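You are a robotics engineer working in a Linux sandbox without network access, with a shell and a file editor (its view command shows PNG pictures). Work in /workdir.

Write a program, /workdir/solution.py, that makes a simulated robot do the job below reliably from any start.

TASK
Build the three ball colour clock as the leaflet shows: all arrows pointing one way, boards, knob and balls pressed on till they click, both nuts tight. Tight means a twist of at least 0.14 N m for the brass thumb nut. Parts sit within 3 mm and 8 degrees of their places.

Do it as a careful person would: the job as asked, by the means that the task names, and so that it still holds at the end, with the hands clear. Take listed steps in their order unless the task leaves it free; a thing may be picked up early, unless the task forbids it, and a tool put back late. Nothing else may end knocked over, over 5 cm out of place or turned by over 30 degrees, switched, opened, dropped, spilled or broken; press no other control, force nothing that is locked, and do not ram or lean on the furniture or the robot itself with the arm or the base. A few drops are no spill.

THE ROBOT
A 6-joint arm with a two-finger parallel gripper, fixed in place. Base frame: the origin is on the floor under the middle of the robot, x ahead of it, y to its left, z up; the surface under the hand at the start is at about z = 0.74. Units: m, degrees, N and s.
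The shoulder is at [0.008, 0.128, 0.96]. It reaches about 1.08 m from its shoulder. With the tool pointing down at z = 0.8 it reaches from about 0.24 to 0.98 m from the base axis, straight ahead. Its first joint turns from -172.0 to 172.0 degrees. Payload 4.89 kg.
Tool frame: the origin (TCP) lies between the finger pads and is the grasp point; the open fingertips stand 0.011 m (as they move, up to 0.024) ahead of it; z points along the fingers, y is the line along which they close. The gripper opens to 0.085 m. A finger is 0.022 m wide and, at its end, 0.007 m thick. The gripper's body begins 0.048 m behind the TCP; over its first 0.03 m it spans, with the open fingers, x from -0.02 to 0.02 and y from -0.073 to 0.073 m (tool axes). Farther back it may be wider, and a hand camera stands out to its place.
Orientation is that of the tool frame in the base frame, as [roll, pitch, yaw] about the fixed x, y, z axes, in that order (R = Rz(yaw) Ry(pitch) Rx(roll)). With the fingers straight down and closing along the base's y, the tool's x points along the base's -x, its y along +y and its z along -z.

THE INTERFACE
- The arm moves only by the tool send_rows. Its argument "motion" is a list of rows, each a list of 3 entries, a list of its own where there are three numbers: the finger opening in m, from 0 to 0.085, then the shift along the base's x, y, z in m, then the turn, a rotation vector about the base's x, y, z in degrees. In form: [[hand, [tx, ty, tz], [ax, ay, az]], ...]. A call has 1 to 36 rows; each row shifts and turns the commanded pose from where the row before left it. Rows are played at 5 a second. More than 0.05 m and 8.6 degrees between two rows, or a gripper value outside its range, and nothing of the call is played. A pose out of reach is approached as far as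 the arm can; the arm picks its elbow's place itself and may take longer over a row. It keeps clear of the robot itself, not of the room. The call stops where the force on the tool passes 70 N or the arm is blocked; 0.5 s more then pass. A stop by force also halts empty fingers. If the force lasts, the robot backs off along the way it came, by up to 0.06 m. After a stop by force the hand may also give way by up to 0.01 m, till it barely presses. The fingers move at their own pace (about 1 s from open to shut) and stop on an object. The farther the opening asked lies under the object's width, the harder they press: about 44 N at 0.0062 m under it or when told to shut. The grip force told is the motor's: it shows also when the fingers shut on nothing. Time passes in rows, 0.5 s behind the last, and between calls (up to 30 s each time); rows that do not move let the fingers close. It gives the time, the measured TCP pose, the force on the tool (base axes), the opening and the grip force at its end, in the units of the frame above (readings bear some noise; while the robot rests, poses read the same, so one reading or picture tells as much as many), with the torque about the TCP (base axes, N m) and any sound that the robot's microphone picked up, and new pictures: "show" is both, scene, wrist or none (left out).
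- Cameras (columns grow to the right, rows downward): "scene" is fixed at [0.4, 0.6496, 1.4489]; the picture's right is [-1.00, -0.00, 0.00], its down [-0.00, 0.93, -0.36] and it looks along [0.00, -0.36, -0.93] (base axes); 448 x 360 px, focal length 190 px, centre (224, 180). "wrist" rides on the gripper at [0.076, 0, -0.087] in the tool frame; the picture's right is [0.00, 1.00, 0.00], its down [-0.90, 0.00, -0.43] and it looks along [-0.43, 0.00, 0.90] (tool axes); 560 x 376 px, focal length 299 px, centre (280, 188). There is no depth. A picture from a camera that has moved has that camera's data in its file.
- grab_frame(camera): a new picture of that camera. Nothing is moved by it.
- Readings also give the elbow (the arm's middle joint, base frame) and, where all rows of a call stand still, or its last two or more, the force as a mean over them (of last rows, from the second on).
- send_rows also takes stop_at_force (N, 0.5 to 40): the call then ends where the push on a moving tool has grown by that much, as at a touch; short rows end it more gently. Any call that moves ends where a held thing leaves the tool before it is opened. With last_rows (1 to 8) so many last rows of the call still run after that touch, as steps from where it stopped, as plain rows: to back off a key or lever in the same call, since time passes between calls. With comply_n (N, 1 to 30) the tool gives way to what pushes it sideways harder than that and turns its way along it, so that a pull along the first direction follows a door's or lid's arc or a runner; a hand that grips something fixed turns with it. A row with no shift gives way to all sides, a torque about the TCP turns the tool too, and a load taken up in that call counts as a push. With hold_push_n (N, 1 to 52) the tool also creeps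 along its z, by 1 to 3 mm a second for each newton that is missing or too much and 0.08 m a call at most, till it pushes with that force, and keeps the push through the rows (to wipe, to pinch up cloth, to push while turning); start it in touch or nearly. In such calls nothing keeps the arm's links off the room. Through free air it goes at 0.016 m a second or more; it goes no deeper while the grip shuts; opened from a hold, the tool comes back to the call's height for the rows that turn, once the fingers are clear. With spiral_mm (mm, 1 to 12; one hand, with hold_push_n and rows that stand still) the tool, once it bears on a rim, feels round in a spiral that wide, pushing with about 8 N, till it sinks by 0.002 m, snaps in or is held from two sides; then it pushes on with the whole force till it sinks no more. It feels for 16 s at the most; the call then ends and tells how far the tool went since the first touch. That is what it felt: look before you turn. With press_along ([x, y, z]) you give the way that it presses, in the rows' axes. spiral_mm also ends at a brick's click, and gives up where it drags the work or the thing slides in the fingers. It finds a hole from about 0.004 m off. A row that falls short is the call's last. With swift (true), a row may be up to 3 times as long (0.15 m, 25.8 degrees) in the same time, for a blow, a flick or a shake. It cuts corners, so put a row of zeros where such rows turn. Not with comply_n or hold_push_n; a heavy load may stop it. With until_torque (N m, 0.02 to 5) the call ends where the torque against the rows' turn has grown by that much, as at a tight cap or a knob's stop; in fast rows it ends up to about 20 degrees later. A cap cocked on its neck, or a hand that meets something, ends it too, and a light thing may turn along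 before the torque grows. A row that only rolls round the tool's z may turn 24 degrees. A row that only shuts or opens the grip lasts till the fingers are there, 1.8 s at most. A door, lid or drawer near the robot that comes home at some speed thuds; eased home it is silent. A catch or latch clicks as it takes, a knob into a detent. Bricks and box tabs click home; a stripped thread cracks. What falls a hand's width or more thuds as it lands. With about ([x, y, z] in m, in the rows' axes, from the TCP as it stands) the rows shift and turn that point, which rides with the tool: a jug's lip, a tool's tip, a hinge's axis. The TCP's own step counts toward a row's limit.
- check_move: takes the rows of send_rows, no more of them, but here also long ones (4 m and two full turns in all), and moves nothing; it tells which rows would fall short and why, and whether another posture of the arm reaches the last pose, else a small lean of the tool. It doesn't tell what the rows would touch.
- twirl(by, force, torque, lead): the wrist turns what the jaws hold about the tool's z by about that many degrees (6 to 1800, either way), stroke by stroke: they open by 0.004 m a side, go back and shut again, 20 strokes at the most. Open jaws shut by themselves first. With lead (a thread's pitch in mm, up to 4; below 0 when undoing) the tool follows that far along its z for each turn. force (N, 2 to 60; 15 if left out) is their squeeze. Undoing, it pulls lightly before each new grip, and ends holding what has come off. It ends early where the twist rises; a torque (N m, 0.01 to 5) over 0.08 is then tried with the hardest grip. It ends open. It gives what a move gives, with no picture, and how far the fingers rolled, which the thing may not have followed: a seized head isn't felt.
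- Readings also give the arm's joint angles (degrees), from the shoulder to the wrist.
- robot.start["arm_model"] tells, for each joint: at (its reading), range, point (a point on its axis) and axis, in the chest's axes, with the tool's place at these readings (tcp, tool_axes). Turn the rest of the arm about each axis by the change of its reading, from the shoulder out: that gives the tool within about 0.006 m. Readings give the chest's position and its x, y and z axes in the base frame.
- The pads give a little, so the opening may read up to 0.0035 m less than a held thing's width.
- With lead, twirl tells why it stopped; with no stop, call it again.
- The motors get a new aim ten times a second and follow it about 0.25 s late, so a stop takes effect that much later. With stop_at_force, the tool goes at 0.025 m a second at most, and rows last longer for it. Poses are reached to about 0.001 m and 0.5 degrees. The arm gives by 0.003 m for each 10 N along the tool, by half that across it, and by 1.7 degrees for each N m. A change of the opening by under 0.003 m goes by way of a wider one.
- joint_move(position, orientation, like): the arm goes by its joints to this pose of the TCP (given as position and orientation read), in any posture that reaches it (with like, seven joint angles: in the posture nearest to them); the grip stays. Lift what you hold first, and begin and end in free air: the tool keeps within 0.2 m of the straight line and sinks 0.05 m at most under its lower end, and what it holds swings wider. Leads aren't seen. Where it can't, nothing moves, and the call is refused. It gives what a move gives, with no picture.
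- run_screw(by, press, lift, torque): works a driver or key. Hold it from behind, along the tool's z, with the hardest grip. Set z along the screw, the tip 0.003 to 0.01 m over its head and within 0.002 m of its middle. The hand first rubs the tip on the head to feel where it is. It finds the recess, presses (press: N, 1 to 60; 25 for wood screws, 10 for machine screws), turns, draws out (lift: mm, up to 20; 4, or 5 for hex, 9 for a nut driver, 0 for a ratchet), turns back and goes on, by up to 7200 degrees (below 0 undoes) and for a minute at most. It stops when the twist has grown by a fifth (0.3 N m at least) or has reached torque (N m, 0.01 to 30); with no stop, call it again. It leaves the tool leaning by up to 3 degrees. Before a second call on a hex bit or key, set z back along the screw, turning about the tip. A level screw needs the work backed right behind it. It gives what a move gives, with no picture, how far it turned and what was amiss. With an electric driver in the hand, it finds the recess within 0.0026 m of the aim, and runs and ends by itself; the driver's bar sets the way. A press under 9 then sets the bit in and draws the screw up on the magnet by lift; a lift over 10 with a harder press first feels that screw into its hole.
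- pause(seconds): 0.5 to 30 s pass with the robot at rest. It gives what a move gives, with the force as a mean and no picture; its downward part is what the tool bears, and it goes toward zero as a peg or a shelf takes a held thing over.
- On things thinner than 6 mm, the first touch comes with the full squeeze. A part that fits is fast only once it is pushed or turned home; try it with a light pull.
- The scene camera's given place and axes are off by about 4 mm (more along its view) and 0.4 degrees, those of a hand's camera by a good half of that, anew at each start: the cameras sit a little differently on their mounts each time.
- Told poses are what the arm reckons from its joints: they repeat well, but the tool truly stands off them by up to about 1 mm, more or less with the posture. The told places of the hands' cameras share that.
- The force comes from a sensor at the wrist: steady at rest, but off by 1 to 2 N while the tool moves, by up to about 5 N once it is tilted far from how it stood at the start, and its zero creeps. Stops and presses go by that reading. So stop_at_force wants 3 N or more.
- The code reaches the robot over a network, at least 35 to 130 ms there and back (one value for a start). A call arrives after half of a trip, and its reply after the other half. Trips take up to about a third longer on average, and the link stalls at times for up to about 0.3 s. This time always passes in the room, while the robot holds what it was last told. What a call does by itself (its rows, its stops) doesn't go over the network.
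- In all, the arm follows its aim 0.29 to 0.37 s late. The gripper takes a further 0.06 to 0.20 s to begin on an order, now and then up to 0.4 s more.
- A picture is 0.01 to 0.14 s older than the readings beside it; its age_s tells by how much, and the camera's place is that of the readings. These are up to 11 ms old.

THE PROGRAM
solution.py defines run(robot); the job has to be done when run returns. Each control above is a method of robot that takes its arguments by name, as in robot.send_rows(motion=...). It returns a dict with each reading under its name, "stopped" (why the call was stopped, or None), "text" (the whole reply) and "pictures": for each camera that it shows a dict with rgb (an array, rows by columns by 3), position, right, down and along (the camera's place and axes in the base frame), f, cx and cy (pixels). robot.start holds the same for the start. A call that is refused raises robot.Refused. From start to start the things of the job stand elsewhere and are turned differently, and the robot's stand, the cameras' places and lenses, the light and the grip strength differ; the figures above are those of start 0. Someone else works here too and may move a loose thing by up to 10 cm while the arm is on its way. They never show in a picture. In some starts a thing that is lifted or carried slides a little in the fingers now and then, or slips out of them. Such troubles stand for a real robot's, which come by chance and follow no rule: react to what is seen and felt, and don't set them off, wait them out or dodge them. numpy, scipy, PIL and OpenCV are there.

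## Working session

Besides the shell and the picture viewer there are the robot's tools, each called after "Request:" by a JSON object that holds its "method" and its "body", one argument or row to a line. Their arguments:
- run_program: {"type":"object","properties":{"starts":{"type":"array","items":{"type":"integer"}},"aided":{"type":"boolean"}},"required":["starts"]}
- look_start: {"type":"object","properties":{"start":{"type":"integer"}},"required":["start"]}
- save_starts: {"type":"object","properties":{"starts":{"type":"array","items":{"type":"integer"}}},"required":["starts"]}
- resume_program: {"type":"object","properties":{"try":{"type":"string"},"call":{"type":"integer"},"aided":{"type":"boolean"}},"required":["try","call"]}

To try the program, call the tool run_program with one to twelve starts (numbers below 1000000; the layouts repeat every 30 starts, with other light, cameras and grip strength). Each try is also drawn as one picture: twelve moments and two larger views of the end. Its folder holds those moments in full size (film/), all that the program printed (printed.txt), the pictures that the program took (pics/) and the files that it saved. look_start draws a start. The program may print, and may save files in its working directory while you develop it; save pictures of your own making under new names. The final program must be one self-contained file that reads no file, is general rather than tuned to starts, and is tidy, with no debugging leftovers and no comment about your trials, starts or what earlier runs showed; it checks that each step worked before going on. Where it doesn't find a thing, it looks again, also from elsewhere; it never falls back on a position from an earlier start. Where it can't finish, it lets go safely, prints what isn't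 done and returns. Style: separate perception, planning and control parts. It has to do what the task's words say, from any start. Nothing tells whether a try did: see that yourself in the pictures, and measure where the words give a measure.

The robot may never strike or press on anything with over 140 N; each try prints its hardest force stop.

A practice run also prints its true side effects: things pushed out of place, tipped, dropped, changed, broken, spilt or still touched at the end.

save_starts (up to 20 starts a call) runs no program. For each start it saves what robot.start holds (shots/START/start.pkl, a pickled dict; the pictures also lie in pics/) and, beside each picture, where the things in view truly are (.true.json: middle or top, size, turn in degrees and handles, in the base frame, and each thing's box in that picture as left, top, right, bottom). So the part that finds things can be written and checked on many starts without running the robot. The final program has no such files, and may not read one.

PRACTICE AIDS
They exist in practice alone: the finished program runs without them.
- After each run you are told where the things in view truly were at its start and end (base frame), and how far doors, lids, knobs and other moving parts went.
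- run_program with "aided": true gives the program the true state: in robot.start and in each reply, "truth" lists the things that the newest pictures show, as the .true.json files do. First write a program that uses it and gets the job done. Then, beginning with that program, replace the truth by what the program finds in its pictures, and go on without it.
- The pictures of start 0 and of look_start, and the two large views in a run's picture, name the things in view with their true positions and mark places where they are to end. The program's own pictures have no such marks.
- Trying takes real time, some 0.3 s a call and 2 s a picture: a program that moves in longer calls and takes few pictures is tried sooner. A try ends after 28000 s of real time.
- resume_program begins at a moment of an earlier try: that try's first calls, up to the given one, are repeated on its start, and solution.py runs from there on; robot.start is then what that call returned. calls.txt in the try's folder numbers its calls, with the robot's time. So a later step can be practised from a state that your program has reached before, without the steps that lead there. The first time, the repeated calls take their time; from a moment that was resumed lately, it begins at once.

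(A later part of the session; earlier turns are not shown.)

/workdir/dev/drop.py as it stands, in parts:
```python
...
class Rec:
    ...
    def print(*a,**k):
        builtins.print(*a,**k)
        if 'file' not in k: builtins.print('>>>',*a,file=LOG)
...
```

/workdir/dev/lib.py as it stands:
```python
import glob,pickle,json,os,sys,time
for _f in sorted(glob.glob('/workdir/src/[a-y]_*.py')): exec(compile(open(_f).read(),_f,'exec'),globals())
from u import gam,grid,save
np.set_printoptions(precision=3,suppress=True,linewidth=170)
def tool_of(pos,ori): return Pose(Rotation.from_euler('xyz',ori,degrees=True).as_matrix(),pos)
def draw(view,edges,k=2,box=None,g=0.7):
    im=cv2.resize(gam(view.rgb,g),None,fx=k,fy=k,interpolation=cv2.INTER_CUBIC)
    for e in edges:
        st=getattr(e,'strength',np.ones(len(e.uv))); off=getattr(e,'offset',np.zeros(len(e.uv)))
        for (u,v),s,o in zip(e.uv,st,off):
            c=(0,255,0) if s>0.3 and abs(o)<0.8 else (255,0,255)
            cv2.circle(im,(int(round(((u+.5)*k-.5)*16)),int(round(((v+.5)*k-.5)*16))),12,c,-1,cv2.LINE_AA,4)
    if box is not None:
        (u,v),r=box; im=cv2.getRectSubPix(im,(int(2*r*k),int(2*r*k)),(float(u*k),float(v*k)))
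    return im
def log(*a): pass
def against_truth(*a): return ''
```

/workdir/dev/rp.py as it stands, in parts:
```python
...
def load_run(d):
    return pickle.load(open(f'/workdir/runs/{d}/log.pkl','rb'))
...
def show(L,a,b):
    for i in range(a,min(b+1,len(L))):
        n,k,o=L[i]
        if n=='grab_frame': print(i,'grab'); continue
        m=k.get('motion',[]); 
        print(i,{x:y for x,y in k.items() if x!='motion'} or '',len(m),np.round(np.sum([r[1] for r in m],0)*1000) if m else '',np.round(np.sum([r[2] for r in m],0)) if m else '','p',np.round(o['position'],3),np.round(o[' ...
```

```bash
cd /workdir; cat src/h_kin.py src/i_grasp.py
```

```text
# ======================================================================== planning: the arm's reach and its ways

HAND_DOWN = np.diag([-1.0, 1.0, -1.0])
HEADROOM = 0.054
CLEAR_OF_ITSELF = np.array([[-180, 180], [-15, 180], [-180, 154], [-360, 360], [21, 159], [-180, 180]])


def hand(yaw, pitch=0.0):
    """The hand's axes. Its camera looks toward yaw; the fingers lean that way by pitch."""
    return turn(Z * yaw) @ turn(-Y * pitch) @ HAND_DOWN


def hand_parts(R):
    """Splits the hand's axes into a yaw and a lean (a level rotation vector) that follows it."""
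    lean = turn_between(-Z, R[:, 2])
    return heading(-(lean.T @ R)[:, 0]), turn_vector(lean)


class Reach:
    """The arm's links, taken from the robot's own model, and its joint angles for a pose of the tool."""

    def __init__(self, start):
        model = start["arm_model"]
        points, chest = np.array(model["point"]), np.array(start["chest position"])
        self.pivot = chest + points[0]
        out = level(model["at"][0])
        side = np.cross(Z, out)
        shoulder, elbow, wrist, neck = ([(points[i] - points[0]) @ out, points[i][2]] for i in (1, 3, 4, 5))
        self.upper = np.linalg.norm(np.subtract(elbow, shoulder))
        self.fore = np.linalg.norm(np.subtract(wrist, elbow))
        tcp, along = np.array(model["tcp"]), np.array(model["tool_axes"])[:, 2]
        self.offset = (points[5] - points[0]) @ side
        self.tool = (tcp - points[5]) @ along
        self.knuckle = np.linalg.norm(tcp - self.tool * along - points[5] - ((tcp - points[5]) @ side) * side) \
            + np.linalg.norm(np.subtract(neck, wrist))
        self.ranges = np.clip(np.delete(np.array(model["range"]), 2, 0), *CLEAR_OF_ITSELF.T[..., None])

    def solve(self, pose):
        """The six joint angles, the length left before the arm is straight, and the two wrist points."""
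        centre = pose.p - self.tool * pose.R[:, 2] - self.pivot
        swing = heading(centre) - np.degrees(np.arcsin(min(1.0, self.offset / max(np.hypot(*centre[:2]), 1e-6))))
        out, side = level(swing), level(swing + 90)
        link = unit(np.cross(pose.R[:, 2], side))
        wrist = centre - self.knuckle * link
        span = np.hypot(wrist @ out, wrist[2])
        bend = np.arccos(np.clip((span ** 2 - self.upper ** 2 - self.fore ** 2) / (2 * self.upper * self.fore), -1, 1))
        raised = np.arctan2(wrist @ out, wrist[2]) - np.arctan2(self.fore * np.sin(bend),
                                                                self.upper + self.fore * np.cos(bend))
        nod = np.degrees(raised + bend - np.arctan2(link @ out, link[2])) + 90
        roll = np.degrees(np.arctan2(pose.R[:, 1] @ link, -pose.R[:, 0] @ link))
        joints = np.array([swing, np.degrees(raised), np.degrees(bend), nod, angle(pose.R[:, 2], side), roll])
        return joints, self.upper + self.fore - span, self.pivot + np.array([centre, wrist - self.offset * side])

    def allows(self, pose, spare=0.012):
        """Whether the arm gets to a pose with that length to spare, and with its joints well inside their ranges."""
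        joints, slack, _ = self.solve(pose)
        inside = np.minimum(joints - self.ranges[:, 0], self.ranges[:, 1] - joints).min()
        return bool(slack > spare and inside > min(8.0, 1500 * spare - 1))

    def path(self, start, end, step=0.02, swing=8.0):
        """Poses from start to end: straight, eased at the ends, the hand turning the way its last joint allows."""
        (yaw0, lean0), (yaw1, lean1) = hand_parts(start.R), hand_parts(end.R)
        first, last = self.solve(start)[0], self.solve(end)[0]
        rough = (last[0] - last[5]) - (first[0] - first[5])
        sweep = rough + wrap(yaw1 - yaw0 - rough)
        n = int(np.ceil(max(np.linalg.norm(end.p - start.p) / step,
                            (abs(sweep) + np.linalg.norm(lean1 - lean0)) / swing, 1)))
        return [Pose(turn(lean0 + s * (lean1 - lean0)) @ hand(yaw0 + s * sweep), start.p + s * (end.p - start.p))
                for s in np.concatenate([[0], (np.arange(n) + 0.5) / n, [1]])]


class Ways:
    """Finds poses and ways that the arm reaches with room to spare. balked lists poses that have given trouble."""

    def __init__(self, bench, reach, balked=()):
        self.bench, self.reach, self.balked = bench, reach, balked

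    def shuns(self, pose):
        return any(max(np.divide(pose.apart(bad), (0.045, 12))) < 1 for bad in self.balked)

    def room(self, poses, opening, things=None):
        """The least distance between the hand and the things on the bench at these poses."""
        middles, radii = hand_balls(round(opening, 4))
        things = self.bench.things() if things is None else things
        return (self.bench.distance(stacked(poses, middles), things) - radii).min()

    def height(self, pose, opening, load=None):
        """How far the hand, and the thing that it holds, are over the table."""
        middles, radii = hand_balls(round(opening, 4))
        lowest = (pose(middles)[:, 2] - radii).min()
        if load is not None:
            lowest = min(lowest, pose(load.pose(load.shape.skin))[:, 2].min())
        return lowest - self.bench.table

    def reaches(self, pose, spare=0.012):
        """Whether the arm gets there, with its wrist clear of the wall and the leaflet."""
        wrist = self.reach.solve(pose)[2]
        return self.reach.allows(pose, spare) and self.bench.distance(wrist, self.bench.fixtures()).min() > 0.066

    def free(self, poses, opening, load, margin):
        """Whether the hand, and the thing that it holds, keep that far from all else at these poses."""
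        if self.room(poses, opening) < margin:
            return False
        if load is None:
            return True
        return self.bench.distance(stacked(poses, load.pose(load.shape.skin)), self.bench.things()).min() > margin

    def hop(self, start, end, opening, load):
        """The corners of the lowest way up, across and down."""
        lowest = min(start.p[2], end.p[2])
        if gap(start.p, end.p) > 0.02 or start.apart(end)[1] > 10:
            short = [pose.p[2] + HEADROOM - self.height(pose, opening, load) for pose in (start, end)]
            lowest = max(lowest, *short)
        for z in np.arange(lowest, 1.12, 0.01):
            corners = [start] + [pose.shifted(max(0.0, z - pose.p[2]) * Z) for pose in (start, end)] + [end]
            across = self.reach.path(*corners[1:3])
            if self.free(across, opening, load, 0.009):
                return corners[1:] if all(self.reaches(pose, 0.002) for pose in across[2:]) else None
        return None

    def route(self, start, end, opening, load=None):
        """The corners of a way from start to end, by a place over the mat if need be; None if there is none."""
        direct = self.hop(start, end, opening, load)
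        if direct:
            return direct
        for z, y, pose in itertools.product((0.87, 0.95, 1.04), (-0.03, -0.12, 0.05), (start, end)):
            via = Pose(hand(hand_parts(pose.R)[0]), self.bench.mat([0, y, z - self.bench.table]))
            first = self.hop(start, via, opening, load)
            second = first and self.hop(via, end, opening, load)
            if second:
                return first + second
        return None

    def viewpoints(self, point, distance, now, opening, earlier, slant, apart):
        """Poses from which the hand's camera sees a point well, and from another side than these earlier eyes."""
        found = []
        facing = hand_parts(now.R)[0]
        for yaw, pitch, longer in itertools.product(range(0, 360, 30), (-30, -15, 0, 15, 25), (1.0, 1.25, 1.6)):
            R = hand(self.bench.mat.yaw + yaw, pitch)
            pose = Pose(R, point - R @ LENS(unit([0, -0.17, 1]) * distance * longer))
            back = pose(LENS.p) - point
            alike = sum(max(0.0, apart - angle(back, eye - point)) for eye in earlier)
            cost = abs(angle(back, Z) - slant) / 20 + 4 * (longer - 1) + alike / 8
            found.append((cost + abs(wrap(self.bench.mat.yaw + yaw - facing)) / 180, pose))
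        for _, pose in sorted(found, key=lambda f: f[0]):
            sight = point + np.linspace(0.25, 1, 12)[:, None] * (pose(LENS.p) - point)
            if self.reaches(pose) and self.room([pose], opening) > 0.02 and self.height(pose, opening) > HEADROOM \
                    and self.bench.distance(sight, self.bench.fixtures()).min() > 0.005 and not self.shuns(pose):
                yield pose


# ======================================================================== planning: grasps and places

PITCHES = (0, -8, 8, -16, 16, -25, 25, -35, 35, -45, -55, -65)
OFFSETS = {"ball": (0,), "peg": (0,), "bar": (0, -12, 12), "blue": (0, -6, 6, -14, 14, -24, 24)}
LOWEST_TIP = {"bar": -0.003, "peg": 0.0014, "knob": 0.0035, "spacer": 0.004, "nut": 0.0035}
MOST_LEAN = {"bar": 13, "nut": 3}
MOST_OFFSET = {"bar": 0.013, "blue": 0.007, "nut": 0.0}
GRIPPED_AS = {"knob": Shape([Drum(0, 0, 17.2, 0, 14, ORANGE)], [], 1.0)}
NUT_TURN, MOST_ROLL = 200, 150


class Grasp:
    """A way to take a part: the tool's pose, the part's width between the pads, and how awkward it is."""

    def __init__(self, thing, tool, width, pitch, offset, cost):
        self.tool, self.width, self.pitch, self.offset, self.cost = tool, width, pitch, offset, cost
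        self.held = thing.at(tool.inverse() @ thing.pose)
        self.opening, self.direct = width, False


def backward(tool):
    """The way out from a grasp: between straight up and back along the fingers, and square to the closing line."""
    way = Z - tool.R[:, 2]
    return unit(way - (way @ tool.R[:, 1]) * tool.R[:, 1])


def grip_axes(thing):
    """The axes in which the fingers can take a part: they close along y, and z is its uppermost side."""
    R, axis = thing.pose.R, thing.pose.R[:, 2]
    if thing.kind in BOARDS + ("bar", "peg") and not thing.vague:
        top = np.abs(R[2]).argmax()
        up = R[:, top] * np.sign(R[2, top])
        lines = [sign * R[:, i] for i in (0, 1) if i != top and thing.shape.size[i] < WIDE for sign in (-1, 1)]
    elif thing.kind == "ball" or abs(axis[2]) > 0.55:
        up = Z if thing.kind == "ball" else axis * np.sign(axis[2])
        lines = [turn(up * a) @ level(heading(axis) + 90) for a in range(0, 360, 15)]
    else:
        up = unit(Z - axis[2] * axis)
        lines = [turn(up * a) @ axis for a in range(0, 360, 90)]
    return [Pose(np.column_stack([np.cross(line, up), line, up]), thing.middle) for line in lines]


def pad_contact(thing, axes):
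    """In these axes: a part's width, the height of its foot, and the points of it that a pad can touch."""
    skin = axes.local(thing.pose(thing.shape.skin))
    low, high = np.maximum(skin.min(0), -0.04), np.minimum(skin.max(0), 0.04)
    plane = np.stack(np.meshgrid(spread(low[0], high[0], MM), high[1] + 0.003, spread(low[2], high[2], MM / 2)), -1)
    plane = plane.reshape(-1, 3)
    away = thing.shape.distance(thing.pose.local(axes(plane)))
    return 2 * (high[1] + 0.003 - away.min()), low[2], plane[away < away.min() + 0.15 * MM] * [1, 0, 1]


def grasps(thing, handle=None):
    """All the ways to take a part, or a handle on it, if nothing else were there; the handiest first."""
    if handle is None:
        handle = thing if thing.vague else Thing(thing.kind, thing.pose, GRIPPED_AS.get(thing.kind))
    found = []
    offsets = OFFSETS.get(handle.kind, (0, -3, 3, -6, 6, -9, 9))
    spare = LOWEST_TIP.get(handle.kind, 0.002) if handle.pose.tilt < 60 else 0.0016
    for axes in grip_axes(handle):
        width, foot, contact = pad_contact(handle, axes)
        centre, lowest, options = contact.mean(0), foot + spare, []
        for pitch in PITCHES:
            R, sin = hand(0, pitch), abs(np.sin(np.radians(pitch)))
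            tip = centre + R[:, 2] * min(0.009, (lowest - centre[2]) * R[2, 2] + 0.006 * sin)
            tip[2] = max(tip[2], lowest + 0.011 * sin)
            for offset, higher in itertools.product(offsets, (0, 1.5, 3, 4.5, 6)):
                place = tip + np.array([offset, 0, higher]) * MM
                on_pad = (contact - place) @ R
                covered = ((np.abs(on_pad[:, 0]) < 0.0095) & (on_pad[:, 2] < -0.001)).sum()
                options.append((covered, pitch, offset * MM, higher, Pose(R, place - R[:, 2] * fingertip(width))))
        most = max(option[0] for option in options)
        for covered, pitch, offset, higher, tool in options:
            if covered >= most * (0.95 if thing.kind == "ball" else 0.3):
                tool = axes @ tool
                cost = (3 * (1 - covered / most) + 0.1 * higher + 5 * abs(offset) / min(0.05, thing.shape.size[0])
                        + angle(tool.R[:, 2], -Z) / 40 + abs(tool.R[2, 1]) + abs(pitch) / 40)
                found.append(Grasp(thing, tool, width, pitch, offset, cost))
    return sorted(found, key=lambda grasp: grasp.cost)


def disorder(thing):
    """How far a part still has to be turned over, in degrees; for a ball with a lost hole, to bring that in sight."""
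    if thing.unseen is not None:
        return float(np.degrees(np.arccos(np.clip(thing.unseen @ thing.pose.R[2], -1, 1))).mean())
    return min(thing.pose.tilt, 180 - thing.pose.tilt) if thing.kind == "spacer" else thing.pose.tilt


def upright_in(held, more=0.0):
    """Whether a held part can be brought upright with the fingers leaning no more than its seat allows."""
    lean = angle(held.pose.R[:, 2], -Z)
    lean = min(lean, 180 - lean) if held.kind == "spacer" else lean
    return lean < MOST_LEAN.get(held.kind, 27) + more and held.unseen is None


class Planner:
    """Chooses how to take a part, and how to hold the hand where it is seated or put down."""

    def __init__(self, ways):
        self.ways, self.bench, self.reach = ways, ways.bench, ways.reach

    def plan(self, thing, step, now):
        """A grasp that serves for the step, if there is one; else one for putting the part down in a better way."""
        options, around, spots = grasps(thing), self.bench.near(thing.middle, 0.3), self.free_spots(thing)
        for direct, limit in ((True, 6.0 if step else 0.0), (False, 30.0)):
            best = None
            if thing.kind == "bar" and not direct:
                options = grasps(thing, Thing("peg", thing.pose))
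            for grasp in itertools.takewhile(lambda g: g.cost < limit, options):
                if direct and (abs(grasp.offset) > MOST_OFFSET.get(thing.kind, 0.0035) or not upright_in(grasp.held)):
                    continue
                cost = grasp.cost + abs(wrap(hand_parts(grasp.tool.R)[0] - hand_parts(now.R)[0])) / 600
                cost += self.squeeze_in(grasp, thing, around, limit - cost)
                if cost < limit:
                    after = (self.seating(grasp.held, grasp.width, step) if direct
                             else self.parking(grasp.held, grasp.width, grasp.pitch, spots, limit - cost))
                    if after and cost + after[0] < limit:
                        best, limit, grasp.direct = grasp, cost + after[0], direct
            if best:
                return best
        return None

    def squeeze_in(self, grasp, thing, around, budget):
        """Sets how wide the fingers come to a grasp; gives how awkward that is, inf if there is no room."""
        tool = grasp.tool
        if budget <= 0 or not self.ways.reaches(tool, 0.004) or self.ways.shuns(tool):
            return np.inf
        others = [t for t in around if t is not thing]
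        if self.ways.room([tool], grasp.width, others) < MM or not self.can_rise(tool):
            return np.inf
        sideways = [level(heading(tool.R[:, 1]) + a) for a in range(0, 360, 90)]
        for margin, slop, cost in ((0.006, 0.003, 0.0), (0.004, 0.002, 0.4), (0.003, 0.001, 1.2), (0.002, 0.0, 2.5)):
            grasp.opening = min(WIDE, grasp.width + 2 * margin)
            way_in = [tool.shifted(d * backward(tool)) for d in (0, 0.006, 0.015, 0.03, 0.05)]
            astray = [tool.shifted(slop * way) for way in sideways]
            closing = np.linspace(grasp.opening, grasp.width, 5)[:-1]
            if cost < budget and all(self.ways.room(astray, opening, others) > MM for opening in closing) \
                    and self.ways.room(way_in, grasp.opening, around) > MM:
                return cost
        return np.inf

    def can_rise(self, tool):
        return self.ways.reaches(tool.shifted(0.065 * Z), 0.004)

    def can_release(self, tool, width, things, margin=0.8 * MM):
        return (self.ways.reaches(tool, 0.004) and self.can_rise(tool)
                and min(self.ways.room([tool], width + more, things) for more in (0, 0.008)) > margin)

    def seating(self, held, width, step, margin=0.8 * MM):
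        """How awkward it is to seat a held part, and its best turn in the seat; None if it can't be done so."""
        seat = self.bench.seat(step)
        spins = (0,) if held.kind in BOARDS else (0, 180) if held.kind == "bar" else range(0, 360, 15)
        if not upright_in(held, 4):
            return None
        over, found = Pose().turned(turn(180 * X * (held.pose.R[2, 2] > 0)), held.shape.middle), []
        for spin in spins:
            stance = flat_pose([0, 0, 0], spin) @ over
            tool = seat @ stance @ held.pose.inverse()
            cost = angle(tool.R[:, 2], -Z) / 25 + 2 * gap(tool(LENS.p), self.bench.base.p) + 4 * abs(tool.R[2, 1])
            found.append((cost + self.ways.shuns(tool.shifted(step.entry * Z)), stance, tool))
        around = self.bench.near(seat.p, 0.3)
        for cost, stance, tool in sorted(found, key=lambda f: f[0]):
            if self.can_release(tool, width, around, margin) and (held.kind != "nut" or self.can_screw(tool)):
                return cost, stance
        return None

    def can_screw(self, tool):
        return self.reach.solve(tool)[0][5] < MOST_ROLL - NUT_TURN

    def free_spots(self, thing):
        """Places on the mat with room to put a part down and take it again, each with how awkward it is."""
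        grid = np.stack(np.meshgrid(np.arange(-0.27, 0.28, 0.015), np.arange(-0.11, 0.11, 0.015), MAT_TOP), -1)
        grid = grid.reshape(-1, 3)
        others = [t for t in self.bench.things() if t is not thing and t.kind != "mat"] + [self.bench.fittings()]
        points = self.bench.mat(grid)
        clear = np.min([t.shape.distance(t.pose.local(points)) for t in others], 0) - thing.shape.size[0] / 2
        inset = ([0.32, 0.14] - np.abs(grid[:, :2])).min(1) - min(0.04, thing.shape.size[0] / 2)
        cost = (np.maximum(0.05 - clear, 0) + np.maximum(0.035 - inset, 0)) * 40 + np.linalg.norm(points[:, :2], axis=1)
        spots = []
        for i in np.argsort(cost):
            if (clear[i] > 0.004 or thing.kind == "bar") and all(gap(points[i], p) > 0.04 for _, p in spots):
                spots.append((cost[i] - cost.min(), points[i]))
        return spots[:40 if thing.kind == "bar" else 10]

    def parking(self, held, width, pitch, spots, budget=np.inf):
        """How awkward it is to put a held part down on the mat, turned as near upright as may be, and the tool's
        pose there; None if there is no room. If the fingers stand out under the part, it has to drop that far."""
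        found, away = [], self.bench.mat.R[:, 1]
        for leaning in PITCHES:
            pose = Pose(hand(0, leaning), self.bench.table * Z)
            part = held.at(pose @ held.pose)
            foot = part.pose(held.shape.skin)[:, 2].min() - self.bench.table
            drop = max(0.0, foot + MM - self.ways.height(pose, width))
            left, askew = disorder(part), held.kind != "ball" and (leaning - pitch) % 90 != 0
            on_end = abs(part.pose.R[2, 0]) * (held.kind in BOARDS)
            own = left / 8 + abs(leaning) / 50 + 6 * on_end + 30 * askew + (2 + 2 * drop / MM) * (drop > 0)
            for yaw in range(0, 360, 30) if own < budget else ():
                R = hand(self.bench.mat.yaw + yaw, leaning)
                top_away = (1 + R @ held.pose.R[:, 2] @ away) / 2 * (left > 20 and held.unseen is None)
                found += [(own + top_away + cost, R, point + drop * Z) for cost, point in spots]
        for cost, R, point in sorted(found, key=lambda f: f[0]):
            if cost >= budget:
                break
            part = lying(held.kind, R @ held.pose.R, point, point[2])
            tool = Pose(R, part.p - R @ held.pose.p)
            if self.ways.reaches(tool, 0.03) and not self.ways.shuns(tool):
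                around = self.bench.near(point, 0.3)
                beside = [t for t in around if t.kind != "mat"] + [self.bench.fittings()]
                if self.bench.distance(part(held.shape.skin), beside).min() > 0.004 \
                        and self.can_release(tool, width, around, 0.5 * MM) and self.can_right(held.at(part), beside):
                    return cost, tool
        return None

    def can_right(self, thing, beside):
        """Whether the hand can come to a part that lies on its side in the way that it needs to stand it up."""
        if not 45 < thing.pose.tilt < 135 or thing.unseen is not None:
            return True
        tool = Pose(hand(heading(-thing.pose.R[:, 2]), 25), thing.middle + 0.02 * Z)
        opening = min(WIDE, thing.shape.size[0] + 0.012)
        return self.ways.reaches(tool) and self.ways.room([tool], opening, beside) > 0.002
```

```bash
cd /workdir; cat src/l_eyes.py; ls runs/024_start117 | head; cat dev/dbg.py; cat dev/chk.py
```

```text
# ======================================================================== control: looking

ROUNDS = (((-0.3, 0.13), (-0.3, -0.08), (0, -0.08), (0.3, -0.08), (0.3, 0.13)),
          ((0.42, 0.16), (0.42, -0.08), (0.15, -0.1), (0.15, 0.12), (-0.15, 0.12), (-0.15, -0.1), (-0.42, -0.08),
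           (-0.42, 0.16)))


def find_bench(arm, scene):
    """The bench, from the scene's picture; if that won't do, the hand's camera looks round from where it is."""
    views = [scene]
    for swing in (0, 60, -120, 0):
        mat = find_mat(views)
        if mat:
            return Bench(mat)
        arm.follow([arm.pose.turned(turn(swing * Z)).shifted(0.03 * Z)])
        views.append(arm.look())
    raise Trouble("the mat isn't to be found")


class Eyes:
    """Takes the hand's camera to where it is needed, and keeps the bench up to date with what it shows.

    tumbled holds the kinds of parts that are also looked for on their sides and backs. memory holds a view of the
    whole clock as it is now, and the base's pose in it.
    """

    def __init__(self, arm, ways):
        self.arm, self.ways, self.bench = arm, ways, ways.bench
        self.rounds = itertools.cycle(ROUNDS)
        self.tumbled, self.memory = ROUND, None

    def view(self, point, distance, slant, earlier=(), apart=45):
        """A picture of a point, from another side than these earlier views."""
        eyes = [view.eye for view in earlier]
        return self.view_from(self.ways.viewpoints(point, distance, self.arm.pose, self.arm.opening, eyes, slant, apart))

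    def view_from(self, poses):
        """A picture from the first of these poses that the hand can get to."""
        arm = self.arm
        for pose in itertools.islice(poses, 12):
            route = self.ways.route(arm.pose, pose, arm.opening, arm.held)
            if route:
                arm.follow(route)
                view = arm.look()
                if arm.held:
                    view.cover(arm.held.shape, arm.part().pose)
                return view
        raise Trouble("there is no place to look from")

    def views(self, point, distance, slants):
        found = []
        for slant in slants:
            found.append(self.view(point, distance, slant, found))
        return found

    def tour(self):
        """Pictures of the whole bench; each tour takes them from other places than the last."""
        return [self.view(self.bench.mat([x, y, 0]), 0.36, 10) for x, y in next(self.rounds)]

    def explore(self, scene):
        """Finds the leaflet and the base, calibrates the camera on the base, and finds the parts."""
        bench = self.bench
        views = [self.view(bench.mat([0, 0.1, 0]), 0.45, 20)]
        bench.leaflet = find_leaflet(views + [scene], bench.mat)
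        self.find_base(views)
        close = self.views(bench.base([0, 0, 0.01]), 0.2, (5, 38, 38, 38, 38))
        found, mount = calibrate(SHAPES["base"], bench.base, close, Pose())
        log("calib", found.pose.p * 1000, found.pose.yaw, found.pose.tilt, np.round(found.shares, 2), mount.p * 1000)  #D
        if min(found.shares) < 0.25:
            raise Trouble("the pictures of the base don't agree")
        bench.base, self.arm.mount = found.pose, mount
        views[0].mount(mount)
        views += self.tour()
        bench.mat = find_mat(views) or bench.mat
        step = bench.base.p[2] - bench.table - MAT_TOP
        bench.mat = bench.mat.shifted(step * Z * (abs(step) > 0.0025 and bench.base.tilt < 1))
        bench.leaflet = find_leaflet(views, bench.mat) or bench.leaflet
        self.take_stock(views)

    def find_base(self, views):
        for again in range(3):
            found = find_base(self.tour() if again else views, self.bench.mat)
            if found:
                self.bench.base = found
                return
        raise Trouble("the base isn't to be found")

    def take_stock(self, views):
        """Replaces the list of loose parts by what these views show."""
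        bench = self.bench
        backdrops = [Backdrop(view, bench) for view in views]
        bar = list(filter(None, [bench.missing("bar") and find_bar(backdrops, bench)]))
        bench.loose = bar + find_parts(backdrops, bench, bench.small_kinds(), bar, self.tumbled)
        log("stock", [(t.kind, round(float(t.merit), 2), round(t.pose.tilt)) for t in bench.loose])  #D

    def search(self, point):
        """Looks round a place for parts that have come to lie there."""
        bench = self.bench
        backdrops = [Backdrop(view, bench) for view in self.views(point, 0.3, (5, 25))]
        bench.loose = [t for t in bench.loose if gap(t.middle, point) > 0.12 or is_there(backdrops, bench, t)]
        if bench.missing("bar") and not any(thing.kind == "bar" for thing in bench.loose):
            bench.loose += filter(None, [find_bar(backdrops, bench)])
        bench.loose += find_parts(backdrops, bench, bench.small_kinds(), bench.loose, self.tumbled, (point, 0.16))
        log("search", [(t.kind, round(float(t.merit), 2), round(t.pose.tilt)) for t in bench.loose])  #D

    def remember(self):
        """Keeps a picture of the clock, against which a part that falls on it will show."""
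        self.memory = self.view(self.bench.base([0, 0, 0.015]), 0.26, 5), self.bench.base

    def trace(self, kind, point):
        """Looks for a part that was lost near a point: on the clock, and on the bench round about."""
        bench, (earlier, base) = self.bench, self.memory
        self.tumbled = SMALL
        for _ in range(2):
            stood = bench.base
            view = self.view_from([bench.base @ base.inverse() @ earlier.tool])
            if not self.track([view]):
                self.regain_base()
            if gap(stood.p, bench.base.p) < 0.002:
                break
        backdrops = [Backdrop(view, bench)]
        backdrops[0].recall(earlier, base, bench)
        spots = [spot for spot in backdrops[0].spots(bench.loose, bench.table) if bench.over_base(spot[0])]
        log("trace", [(np.round(bench.base.local(s[0]) * 1000), round(s[1] * 1e6)) for s in spots])  #D
        for middle, _, _ in spots[:3]:
            backdrops[1:] = [Backdrop(close, bench) for close in self.views(middle, 0.2, (25, 25))]
            found = (list(filter(None, [find_bar(backdrops, bench)])) if kind == "bar" else
                     find_parts(backdrops, bench, [kind], bench.loose, SMALL, (middle, 0.03)))
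            bench.loose += found
            if found:
                break
        self.search(np.array([*point[:2], bench.ground(point)]))

    def inspect(self, guess):
        """Looks closely at a part and its neighbours; gives it as it really lies, or None if it has gone."""
        bench, backdrops, found = self.bench, [], guess
        others = [t for t in bench.loose if t is not guess]
        slants, apart = ((42, 42, 42, 10), 68) if guess.kind == "ball" else ((15, 35, 35, 25), 45)
        for slant in slants:
            earlier = [backdrop.view for backdrop in backdrops]
            view = self.view(found.middle, 0.21 if guess.kind == "bar" else 0.175, slant, earlier, apart)
            backdrops = backdrops[-2:] + [Backdrop(view, bench)]
            if len(backdrops) >= (3 if found.kind == "ball" else 2):
                found = examine(backdrops, bench, found, others, self.tumbled)
                log("  inspect", guess.kind, "->", found.kind, round(found.merit, 2), "tilt", round(found.pose.tilt), against_truth(self.arm, found))  #D
                if not 0.2 < found.merit < 0.55:
                    break
        if found.kind == "ball":
            found = with_hole(found, guess, [b.view for b in backdrops])
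        there = found.merit > 0.36
        others = [t for t in others if not there or gap(t.middle, found.middle) > 0.008]
        bench.loose = [t for t in others if gap(t.middle, found.middle) > 0.08 or is_there(backdrops, bench, t)]
        bench.loose += [found] if there else []
        around = found.middle, 0.08
        bench.loose += find_parts(backdrops, bench, bench.small_kinds(), bench.loose, self.tumbled, around)
        return found if there else None

    def find(self, kind):
        """A loose part of this kind, freshly seen from close by."""
        checked = []
        for tours in range(3):
            if tours:
                self.tumbled = SMALL if tours == 2 else self.tumbled
                self.take_stock(self.tour())
            for _ in range(10):
                suspects = [t for t in self.bench.suspects(kind) if t not in checked]
                if not suspects:
                    break
                found = self.inspect(suspects[0])
                checked.append(found)
                if found and found.kind == kind:
                    return found
                if not found and suspects[0].kind == kind:
                    self.search(suspects[0].middle)
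        raise Trouble("no %s is to be found" % kind)

    def track(self, views, others=()):
        """Brings the base's pose up to date; tells whether these views show it about where it was."""
        for doubt in (1.0, 6.0):
            found = track_base(views, self.bench, doubt, others)
            log("  base", departure(found.pose, self.bench.base), round(found.support, 2), found.count)  #D
            if found.support > 0.4:
                self.bench.base = found.pose
                return True
        return False

    def regain_base(self):
        """Finds the base again after it may have been moved."""
        views = self.views(self.bench.base.p, 0.3, (5, 25))
        if not self.track(views):
            self.find_base(views)
            if not self.track(self.views(self.bench.base.p, 0.22, (5, 35))):
                raise Trouble("the base isn't to be found")

    def measure(self, step, stance):
        """A part that should be on its seat, as two close views show it."""
        for _ in range(2):
            thing = Thing(step.kind, self.bench.seat(step) @ stance)
            views = self.views(thing.middle, 0.21 if step.kind == "bar" else 0.17, (25, 45))
            if self.track(views, [thing]):
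                break
            self.regain_base()
        return find_seated(views, self.bench, thing.at(self.bench.seat(step) @ stance), step.entry)


calls.txt
film
film.png
log.pkl
log.txt
pics
printed.txt
solution.py
states.pkl


import pickle, time
np.set_printoptions(precision=2, suppress=True, linewidth=200)
NAMES={'clock':'base','black':'bar','cream':'spacer','blue':'blue','red':'red','green':'green','orange':'knob','brass':'nut','white':'ball'}
def log(*a):
    print(*[round(float(x),2) if isinstance(x,(float,np.floating)) else x for x in a], file=LOG, flush=True)
def against_truth(arm, thing):
    if thing is None: return ''
    c=[t for t in arm.truth if NAMES.get(t['name'].split()[0])==thing.kind]
    if not c: return ''
    t=min(c,key=lambda t:np.linalg.norm(thing.middle-t['centre']))
    return 'T: %s yaw %.0f tilt %s'%(np.round((thing.middle-t['centre'])*1000,1), wrap(thing.pose.yaw-t['yaw']) if thing.kind in BOARDS+('bar',) else 0, t['tilt'])
def reversed_support(view, held):
    if held.kind not in BOARDS: return ''
    return 'rev %.2f'%find_held(view, held.at(held.pose @ flat_pose([0,0,0],180)))[1]
def keep_state(job):
    b=job.bench; P=lambda q: None if q is None else (q.R,q.p); T=lambda t:(t.kind,P(t.pose),t.merit,t.unseen)
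    STATES.append(dict(call=job.arm.robot.calls,mat=P(b.mat),leaflet=P(b.leaflet),base=P(b.base),mount=P(job.arm.mount),fitted=[T(t) for t in b.fitted],loose=[T(t) for t in b.loose]))
STATES=[]
class Rec:
    def __init__(s,robot): s.r=robot; s.start=robot.start; s.Refused=robot.Refused; s.log=[s.strip(robot.start)]; s.calls=0
    def strip(s,o):
        o=dict(o); o['pictures']={k:{a:b for a,b in v.items() if a!='rgb'} for k,v in (o.get('pictures') or {}).items()}; return o
    def __getattr__(s,name):
        def call(**k):
            o=getattr(s.r,name)(**k); s.calls+=1; s.log.append((name,k,s.strip(o))); return o
        return call
_run=run
def run(robot):
    global LOG, print
    LOG=open('log.txt','w'); rec=Rec(robot); t0=time.process_time(); import builtins
    def print(*a,**k):
        builtins.print(*a,**k)
        if 'file' not in k: builtins.print('>>>',*a,file=LOG)
    try: _run(rec)
    except Exception:
        import traceback; print(traceback.format_exc()[-900:])
    finally:
        pickle.dump(STATES,open('states.pkl','wb')); pickle.dump(rec.log,open('log.pkl','wb')); print('cpu',round(time.process_time()-t0),'calls',rec.calls); LOG.close()
import ast,builtins,sys
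src=open('/workdir/solution.py').read(); t=ast.parse(src)
defs=set(dir(builtins))
for n in ast.walk(t):
    if isinstance(n,(ast.FunctionDef,ast.ClassDef)): defs.add(n.name)
    elif isinstance(n,ast.Name) and isinstance(n.ctx,ast.Store): defs.add(n.id)
    elif isinstance(n,ast.arg): defs.add(n.arg)
    elif isinstance(n,ast.alias): defs.add((n.asname or n.name).split('.')[0])
    elif isinstance(n,ast.ExceptHandler) and n.name: defs.add(n.name)
used={n.id for n in ast.walk(t) if isinstance(n,ast.Name) and isinstance(n.ctx,ast.Load)}
attrs={n.attr for n in ast.walk(t) if isinstance(n,ast.Attribute) and isinstance(n.ctx,ast.Load)}
print('undefined',used-defs)
own={n.name for n in ast.walk(t) if isinstance(n,(ast.FunctionDef,ast.ClassDef))}
stored={n.attr for n in ast.walk(t) if isinstance(n,ast.Attribute) and isinstance(n.ctx,ast.Store)}
print('unused',sorted(x for x in (own|stored|{n.id for n in ast.walk(t) if isinstance(n,ast.Name) and isinstance(n.ctx,ast.Store)})-used-attrs if not x.startswith('__')))
sa={n.attr for n in ast.walk(t) if isinstance(n,ast.Attribute) and isinstance(n.value,(ast.Name,ast.Attribute)) and (getattr(n.value,'id',None) or n.value.attr) in ('self','arm','hands','eyes','bench','planner','ways','view','grasp','step')}
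print('unknown attrs',sa-own-stored)
print('long',[i+1 for i,l in enumerate(src.split('\n')) if len(l)>120 and not l.endswith('#D')], 'lines',src.count('\n'))
```

```bash
cd /workdir; grep -n "nut t =\|ball t =\|twirl\|started\|tighten" runs/024_start117/log.txt | cut -c1-260; grep -n "twirl\|until_torque" runs/024_start117/calls.txt | cut -c1-200; cat dev/rp.py | head -60
```

```text
151:left nut t = 1053.3 call 438
160:  started 6.18 [-0.4, -0.2, 4.9] [-0.09  0.03  0.05]
161:  twirl 812.4 0.03 150.3 ['chest axes: [[1.0, 0.0, 0.0], [0.0, 1.0, 0.0], [0.0, 0.0, 1.0]]', 'fingers rolled: 1000.0', 'strokes: 7']
162:  twirl 810.7 0.03 150.1 ['chest axes: [[1.0, 0.0, 0.0], [0.0, 1.0, 0.0], [0.0, 0.0, 1.0]]', 'fingers rolled: 900.0', 'strokes: 6']
164:  twirl 811.0 0.03 55.3 ['fingers rolled: 80.0', 'strokes: 3', 'stopped: the twist at the wrist rose to the torque asked for']
166:  tighten 0.21 -0.01 True 1.0 [ 0.08  0.03 -0.19] 40.4
168:  tighten 0.21 0.02 True 0.6 [ 0.01  0.05 -0.18] 41.6
171:right nut t = 1284.0 call 487
180:  started 6.27 [1.8, -3.3, 4.2] [0.03 0.06 0.02]
181:  twirl 812.6 0.03 150.2 ['chest axes: [[1.0, 0.0, 0.0], [0.0, 1.0, 0.0], [0.0, 0.0, 1.0]]', 'fingers rolled: 1000.0', 'strokes: 7']
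182:  twirl 811.3 0.03 150.1 ['chest axes: [[1.0, 0.0, 0.0], [0.0, 1.0, 0.0], [0.0, 0.0, 1.0]]', 'fingers rolled: 900.0', 'strokes: 6']
184:  twirl 811.1 0.03 44.8 ['fingers rolled: 61.0', 'strokes: 3', 'stopped: the twist at the wrist rose to the torque asked for']
186:  tighten 0.21 -0.02 True 1.6 [ 0.01  0.04 -0.16] 40.6
188:  tighten 0.21 0.01 True 0.5 [ 0.02 -0.05 -0.19] 40.6
191:left ball t = 1516.5 call 536
203:middle ball t = 1576.6 call 568
218:middle ball t = 1652.4 call 606
240:middle ball t = 1797.1 call 668
266:right ball t = 2007.3 call 749
466:466 1171.2 s twirl
467:467 1233.3 s twirl
468:468 1256.5 s twirl
515:515 1403.2 s twirl
516:516 1465.6 s twirl
517:517 1488.7 s twirl
from lib import *
from PIL import Image
import json
def load_run(d):
    return pickle.load(open(f'/workdir/runs/{d}/log.pkl','rb'))
def view_of(d,L,i,mount=None):
    j=i
    while j>0 and 'position' not in L[j][2]: j-=1
    o=L[j][2] if j else L[0]
    pic=dict(L[i][2]['pictures']['wrist']); pic['rgb']=np.array(Image.open(sorted(glob.glob(f'/workdir/runs/{d}/pics/*_wrist.png'),key=lambda f:int(os.path.basename(f).split('_')[0]))[1+shots(L).index(i)]).convert('RGB'))
    v=View(pic,Pose(Rotation.from_euler('xyz',o['orientation'],degrees=True).as_matrix(),o['position']),o['gripper_width'],mount); v.truth=L[i][2].get('truth'); v.call=i
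    return v
def shots(L): return [i for i in range(1,len(L)) if L[i][0]=='grab_frame']
def states(d): return pickle.load(open(f'/workdir/runs/{d}/states.pkl','rb'))
def bench_of(st):
    P=lambda q: None if q is None else Pose(*q); T=lambda t: Thing(t[0],P(t[1]),merit=t[2],unseen=t[3])
    b=Bench(P(st['mat'])); b.leaflet=P(st['leaflet']); b.base=P(st['base']); b.fitted=[T(t) for t in st['fitted']]; b.loose=[T(t) for t in st['loose']]; b.mount=P(st['mount']); return b
def pose_at(L,i):
    while i>0 and 'position' not in L[i][2]: i-=1
    o=L[i][2] if i else L[0]; return tool_of(o['position'],o['orientation'])
def show(L,a,b):
    for i in range(a,min(b+1,len(L))):
        n,k,o=L[i]
        if n=='grab_frame': print(i,'grab'); continue
        m=k.get('motion',[]); 
        print(i,{x:y for x,y in k.items() if x!='motion'} or '',len(m),np.round(np.sum([r[1] for r in m],0)*1000) if m else '',np.round(np.sum([r[2] for r in m],0)) if m else '','p',np.round(o['position'],3),np.round(o['orientation']),'F',o['ft_force'],'w',o['gripper_width'],'j',np.round(np.delete(o['joint angles'],2)),(o['stopped'] or '')[:45],' | '.join(l[:200] for l in o['text'].split('\n') if 'reach' in l or l.startswith('heard')))
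```

```bash
cd /workdir/dev; export OMP_NUM_THREADS=1; python3 -c "
from rp import *
L=load_run('024_start117')
show(L,516,536)
for i in range(517,537):
    if L[i][0]=='grab_frame': print([t for t in L[i][2]['truth'] if 'nut' in t['name']])
print(L[517][2]['text'])
for i in range(517,531):
    if L[i][0]!='grab_frame': print(i, L[i][2]['ft_torque'], L[i][2]['orientation'], L[i][2].get('truth') and [t['yaw'] for t in L[i][2]['truth'] if 'nut' in t['name']])
" 2>&1 | cut -c1-250; grep -n "twirl" ../runs/024_start104/calls.txt
```

```text
516 {'by': 1000, 'force': 15, 'torque': 0.12, 'lead': 1.0} 0   p [0.544 0.42  0.811] [-180.    1.   59.] F [0.0, 0.0, 0.1] w 0.0336 j [ 29.  34.  98. 131.  90. 150.]  
517 {'by': 1000, 'force': 15, 'torque': 0.12, 'lead': 1.0} 0   p [0.544 0.42  0.811] [-180.    0.  164.] F [-0.1, -0.3, -0.2] w 0.0324 j [ 29.  34.  98. 132.  90.  45.] the twist at the wrist rose to the torque ask 
518  2 [0. 0. 0.] [0. 0. 0.] p [0.544 0.42  0.811] [-180.    0.  164.] F [0.0, -0.2, -0.1] w 0.0284 j [ 29.  34.  98. 132.  90.  45.]  
519  3 [-0.  0.  0.] [ 0. -0. -0.] p [0.544 0.42  0.811] [-180.    0.  164.] F [-0.1, -0.4, -0.4] w 0.0284 j [ 29.  34.  98. 132.  90.  45.]  
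520 {'stop_at_force': 6} 4 [-0.  0. -3.] [ 0. -0. -0.] p [0.543 0.42  0.808] [180.   0. 164.] F [0.1, -0.2, -0.3] w 0.0284 j [ 29.  34.  99. 133.  90.  45.]  
521 {'stop_at_force': 6} 3 [ 0. -0. -0.] [-0.  0. -0.] p [0.543 0.42  0.807] [180.   0. 164.] F [0.1, -0.2, -0.1] w 0.0284 j [ 29.  34.  99. 133.  90.  45.]  
522  2 [0. 0. 0.] [0. 0. 0.] p [0.543 0.42  0.807] [180.   0. 164.] F [-0.3, 0.1, 0.0] w 0.0212 j [ 29.  34.  99. 133.  90.  45.]  
523 {'until_torque': 0.22999999999999998} 36 [0. 0. 0.] [  0.   0. -36.] p [0.543 0.42  0.807] [180.  -0. 162.] F [-0.2, -0.1, 0.3] w 0.0212 j [ 29.  34.  99. 132.  90.  46.] stopped in row 3: the torque grew by the amou 
524  2 [0. 0. 0.] [0. 0. 0.] p [0.543 0.42  0.807] [180.  -0. 163.] F [-0.1, -0.4, 0.1] w 0.0284 j [ 29.  34.  99. 132.  90.  46.]  
525  3 [ 0. -0.  0.] [-0. -0. -1.] p [0.543 0.42  0.807] [180.  -0. 163.] F [0.0, -0.3, 0.4] w 0.0284 j [ 29.  34.  99. 132.  90.  46.]  
526 {'stop_at_force': 6} 3 [ 0. -0.  1.] [-0. -0. -0.] p [0.544 0.42  0.808] [-180.    0.  162.] F [-0.2, -0.1, 0.1] w 0.0284 j [ 29.  34.  98. 132.  90.  47.]  
527 {'stop_at_force': 6} 3 [-0.  0. -0.] [0. 0. 0.] p [0.544 0.42  0.808] [-180.    0.  162.] F [0.2, -0.1, -0.1] w 0.0284 j [ 29.  34.  98. 132.  90.  47.]  
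528  2 [0. 0. 0.] [0. 0. 0.] p [0.544 0.42  0.808] [-180.    0.  162.] F [1.2, 1.5, 0.3] w 0.0212 j [ 29.  34.  98. 132.  90.  47.]  
529 {'until_torque': 0.19999999999999998} 36 [0. 0. 0.] [  0.   0. -36.] p [0.544 0.42  0.808] [-180.    0.  162.] F [-0.1, 0.3, -0.4] w 0.0212 j [ 29.  34.  98. 132.  90.  47.] stopped in row 3: the torque grew by the amou 
530  2 [0. 0. 0.] [0. 0. 0.] p [0.544 0.42  0.808] [-180.    0.  162.] F [0.0, 0.0, -0.4] w 0.0284 j [ 29.  34.  98. 132.  90.  47.]  
531  6 [-0.  0. 45.] [0. 0. 0.] p [0.544 0.42  0.852] [-180.    0.  162.] F [0.2, 0.1, -0.3] w 0.0284 j [ 29.  30.  97. 127.  90.  47.]  
532  2 [0. 0. 0.] [0. 0. 0.] p [0.544 0.42  0.852] [-180.    0.  162.] F [0.1, 0.1, -0.3] w 0.0852 j [ 29.  30.  97. 127.  90.  47.]  
533  5 [ 8. -2. 16.] [ -4. -14.   3.] p [0.552 0.418 0.869] [-180.   15.  165.] F [0.0, -0.5, 0.0] w 0.0852 j [ 32.  28. 102. 140. 101.  46.]  
534 grab
535  18 [-10.  -3.  -0.] [12. -8. 89.] p [0.542 0.415 0.869] [ 180.   25. -105.] F [-0.5, 0.7, -0.8] w 0.0852 j [ 21.  24. 113. 152.  70. -51.]  
536 grab
[{'name': 'brass thumb nut', 'centre': [0.544, 0.42, 0.788], 'size': [0.022, 0.022, 0.014], 'yaw': -32.0, 'tilt': 0, 'foot_top_z': [0.781, 0.795]}]
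[{'name': 'brass thumb nut', 'centre': [0.544, 0.42, 0.788], 'size': [0.022, 0.022, 0.014], 'yaw': -32.0, 'tilt': 0, 'foot_top_z': [0.781, 0.795]}, {'name': 'brass thumb nut', 'centre': [0.408, 0.555, 0.788], 'size': [0.022, 0.022, 0.014], 'yaw': -55
time: 1488.7
position: [0.5438, 0.4199, 0.8111]
orientation: [-179.7, 0.0, 164.1]
ft_force: [-0.1, -0.3, -0.2]
mean force: [0.03, -0.29, -0.28]
ft_torque: [0.05, -0.03, -0.01]
gripper_width: 0.0324
finger_force: 0.1
joint angles: [29.0, 33.5, 0.0, 98.2, 131.5, 90.2, 44.8]
elbow: [0.2619, 0.12, 1.314]
chest position: [0.0001, -0.0001, 0.96]
chest axes: [[1.0, 0.0, 0.0], [0.0, 1.0, 0.0], [0.0, 0.0, 1.0]]
fingers rolled: 61.0
strokes: 3
stopped: the twist at the wrist rose to the torque asked for
517 [0.05, -0.03, -0.01] [-179.7, 0.0, 164.1] [-32.0]
518 [0.05, -0.02, 0.0] [-179.7, 0.0, 164.1] [-32.0]
519 [0.07, -0.05, 0.0] [-179.7, 0.0, 164.1] [-32.0]
520 [0.05, -0.01, 0.01] [179.8, 0.2, 164.1] [-32.0]
521 [0.03, 0.02, 0.03] [179.8, 0.2, 164.1] [-32.0]
522 [0.01, -0.15, 0.01] [179.8, 0.2, 164.1] [-32.0]
523 [0.01, 0.04, -0.16] [179.8, -0.1, 162.5] [-32.0]
524 [0.07, -0.02, 0.02] [179.8, -0.1, 163.1] [-32.0]
525 [0.05, -0.01, 0.03] [179.8, -0.1, 162.6] [-32.0]
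526 [0.02, -0.06, 0.0] [-179.7, 0.2, 162.1] [-32.0]
527 [0.02, 0.02, 0.0] [-179.7, 0.2, 162.1] [-32.0]
528 [0.12, -0.06, 0.01] [-179.8, 0.2, 162.2] [-32.0]
529 [0.02, -0.05, -0.19] [-179.8, 0.2, 161.7] [-32.0]
530 [0.01, 0.0, 0.0] [-179.8, 0.2, 161.9] [-32.0]
409:409 934.1 s twirl
410:410 995.8 s twirl
411:411 1018.7 s twirl
463:463 1191.8 s twirl
464:464 1253.0 s twirl
465:465 1275.9 s twirl
```

```bash
cd /workdir; cp solution.py dev/sol_keep.py; cat > solution.py <<'EOF'
import numpy as np
def run(robot):
    def nut(o):
        return [(t['yaw'], t['foot_top_z'][0]) for t in o.get('truth', []) if 'nut' in t['name']]
    def send(tag, g, spins, **k):
        o = robot.send_rows(motion=[[g, [0, 0, 0], [0, 0, s]] for s in spins], **k)
        print(tag, 'yaw', o['orientation'][2], 'tz', o['ft_torque'][2], nut(o), (o['stopped'] or '')[:30], [l for l in o['text'].split('\n') if l.startswith('heard')] or '')
        return o
    send('open', 0.0284, [0, 0])
    send('shut', 0.0, [0, 0])
    for i in range(8):
        send('fwd', 0.0, [-0.3])
    send('open', 0.0284, [0, 0])
    send('shut', 0.0, [0, 0])
    for i in range(16):
        send('back', 0.0, [0.3])
    for i in range(4):
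        send('back', 0.0, [1, 1, 1])
    send('open', 0.0284, [0, 0])
    send('shut', 0.0, [0, 0])
    for i in range(24):
        send('fwd', 0.0, [-0.8])
    send('open', 0.0284, [0, 0])
EOF
```

```text
(no output)
```

Request:
{"method": "resume_program", "body": {
  "try": "024_start117",
  "call": 530,
  "aided": true
}}

```text
start 117: the program ran to its end; ended at 1565 s after 59 calls; force stops 0; side effects: none; picture: runs/025_start117/film.png
truly, at the start (base frame, m): clock kit base middle [0.455, 0.467, 0.769], turned -45.0 degrees; black ball bar middle [0.307, 0.43, 0.765], turned 135.0 degrees; blue controller board middle [0.18, 0.6, 0.76], turned 91.0 degrees; red timekeeper board middle [0.225, 0.392, 0.746], turned 166.0 degrees; green lamp board middle [0.438, 0.636, 0.75], turned -50.0 degrees; green lamp board middle [0.551, 0.525, 0.747], turned -96.0 degrees; green lamp board middle [0.386, 0.684, 0.751], turned 16.0 degrees; brass thumb nut middle [0.615, 0.459, 0.747], turned -54.0 degrees; white diffuser ball middle [0.791, 0.195, 0.76], turned -120.0 degrees; white diffuser ball middle [0.377, 0.208, 0.76], turned 17.0 degrees; white diffuser ball middle [0.628, 0.161, 0.76], turned -63.0 degrees
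truly, at the end (base frame, m): clock kit base middle [0.455, 0.466, 0.769], turned -45.0 degrees; black ball bar middle [0.476, 0.488, 0.782], turned 135.0 degrees; blue controller board middle [0.408, 0.468, 0.77], turned -45.0 degrees; red timekeeper board middle [0.475, 0.401, 0.763], turned -46.0 degrees; brass thumb nut middle [0.544, 0.42, 0.788], turned -33.0 degrees; white diffuser ball middle [0.377, 0.208, 0.76], turned 17.0 degrees; grey project board middle [0.42, 0.431, 0.749], turned -45.0 degrees; colour clock leaflet middle [0.656, 0.643, 0.873], turned -39.0 degrees
open yaw 161.9 tz 0.02 [(-32.0, 0.781)]  
shut yaw 161.9 tz 0.04 [(-32.0, 0.781)]  
fwd yaw 161.9 tz 0.03 [(-32.0, 0.781)]  
fwd yaw 161.7 tz 0.16 [(-32.0, 0.781)]  
fwd yaw 161.5 tz 0.19 [(-33.0, 0.781)]  
fwd yaw 161.3 tz 0.17 [(-33.0, 0.781)]  
fwd yaw 161.0 tz 0.23 [(-33.0, 0.781)]  
fwd yaw 160.7 tz 0.17 [(-33.0, 0.781)]  
fwd yaw 160.5 tz 0.2 [(-33.0, 0.781)]  
fwd yaw 160.2 tz 0.25 [(-33.0, 0.781)]  
open yaw 159.6 tz 0.0 [(-34.0, 0.781)]  
shut yaw 159.6 tz 0.01 [(-34.0, 0.781)]  
back yaw 159.7 tz 0.02 [(-34.0, 0.781)]  
back yaw 159.9 tz -0.16 [(-33.0, 0.781)]  
back yaw 160.3 tz -0.15 [(-33.0, 0.781)]  
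back yaw 160.4 tz -0.04 [(-33.0, 0.781)]  
back yaw 160.7 tz -0.08 [(-33.0, 0.781)]  
back yaw 161.1 tz -0.11 [(-33.0, 0.781)]  
back yaw 161.4 tz -0.11 [(-33.0, 0.781)]  
back yaw 161.7 tz -0.13 [(-32.0, 0.781)]  
back yaw 162.0 tz -0.12 [(-32.0, 0.781)]  
back yaw 162.3 tz -0.16 [(-32.0, 0.781)]  
back yaw 162.6 tz -0.16 [(-32.0, 0.781)]  
back yaw 163.0 tz -0.18 [(-32.0, 0.781)]  
back yaw 163.1 tz -0.04 [(-31.0, 0.781)]  
back yaw 163.4 tz -0.1 [(-31.0, 0.781)]  
back yaw 163.7 tz -0.14 [(-31.0, 0.781)]  
back yaw 164.0 tz -0.14 [(-31.0, 0.781)]  
back yaw 166.9 tz -0.22 [(-29.0, 0.781)]  
back yaw 170.1 tz -0.15 [(-26.0, 0.781)]  
back yaw 173.1 tz -0.16 [(-23.0, 0.781)]  
back yaw 176.2 tz -0.13 [(-20.0, 0.781)]  
open yaw 176.3 tz 0.02 [(-20.0, 0.781)]  
shut yaw 176.2 tz -0.03 [(-20.0, 0.781)]  
fwd yaw 176.0 tz 0.13 [(-20.0, 0.781)]  
fwd yaw 175.2 tz 0.13 [(-21.0, 0.781)]  
fwd yaw 174.3 tz 0.11 [(-21.0, 0.781)]  
fwd yaw 173.5 tz 0.15 [(-22.0, 0.781)]  
fwd yaw 172.7 tz 0.16 [(-23.0, 0.781)]  
fwd yaw 171.9 tz 0.18 [(-23.0, 0.781)]  
fwd yaw 171.1 tz 0.12 [(-24.0, 0.781)]  
fwd yaw 170.4 tz 0.21 [(-24.0, 0.781)]  
fwd yaw 169.6 tz 0.22 [(-25.0, 0.781)]  
fwd yaw 168.8 tz 0.16 [(-25.0, 0.781)]  
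fwd yaw 168.1 tz 0.16 [(-26.0, 0.781)]  
fwd yaw 167.3 tz 0.21 [(-27.0, 0.781)]  
fwd yaw 166.7 tz 0.22 [(-27.0, 0.781)]  
fwd yaw 165.7 tz 0.29 [(-28.0, 0.781)]  
fwd yaw 165.0 tz 0.25 [(-28.0, 0.781)]  
fwd yaw 164.1 tz 0.32 [(-29.0, 0.781)]  
fwd yaw 163.4 tz 0.25 [(-30.0, 0.781)]  
fwd yaw 162.5 tz 0.29 [(-30.0, 0.781)]  
fwd yaw 161.8 tz 0.25 [(-31.0, 0.781)]  
fwd yaw 161.0 tz 0.32 [(-31.0, 0.781)]  
fwd yaw 160.1 tz 0.32 [(-32.0, 0.781)]  
fwd yaw 159.4 tz 0.33 [(-32.0, 0.781)]  
fwd yaw 158.6 tz 0.33 [(-33.0, 0.781)]  
fwd yaw 157.8 tz 0.35 [(-33.0, 0.781)]  
open yaw 157.2 tz 0.01 [(-33.0, 0.781)]
```

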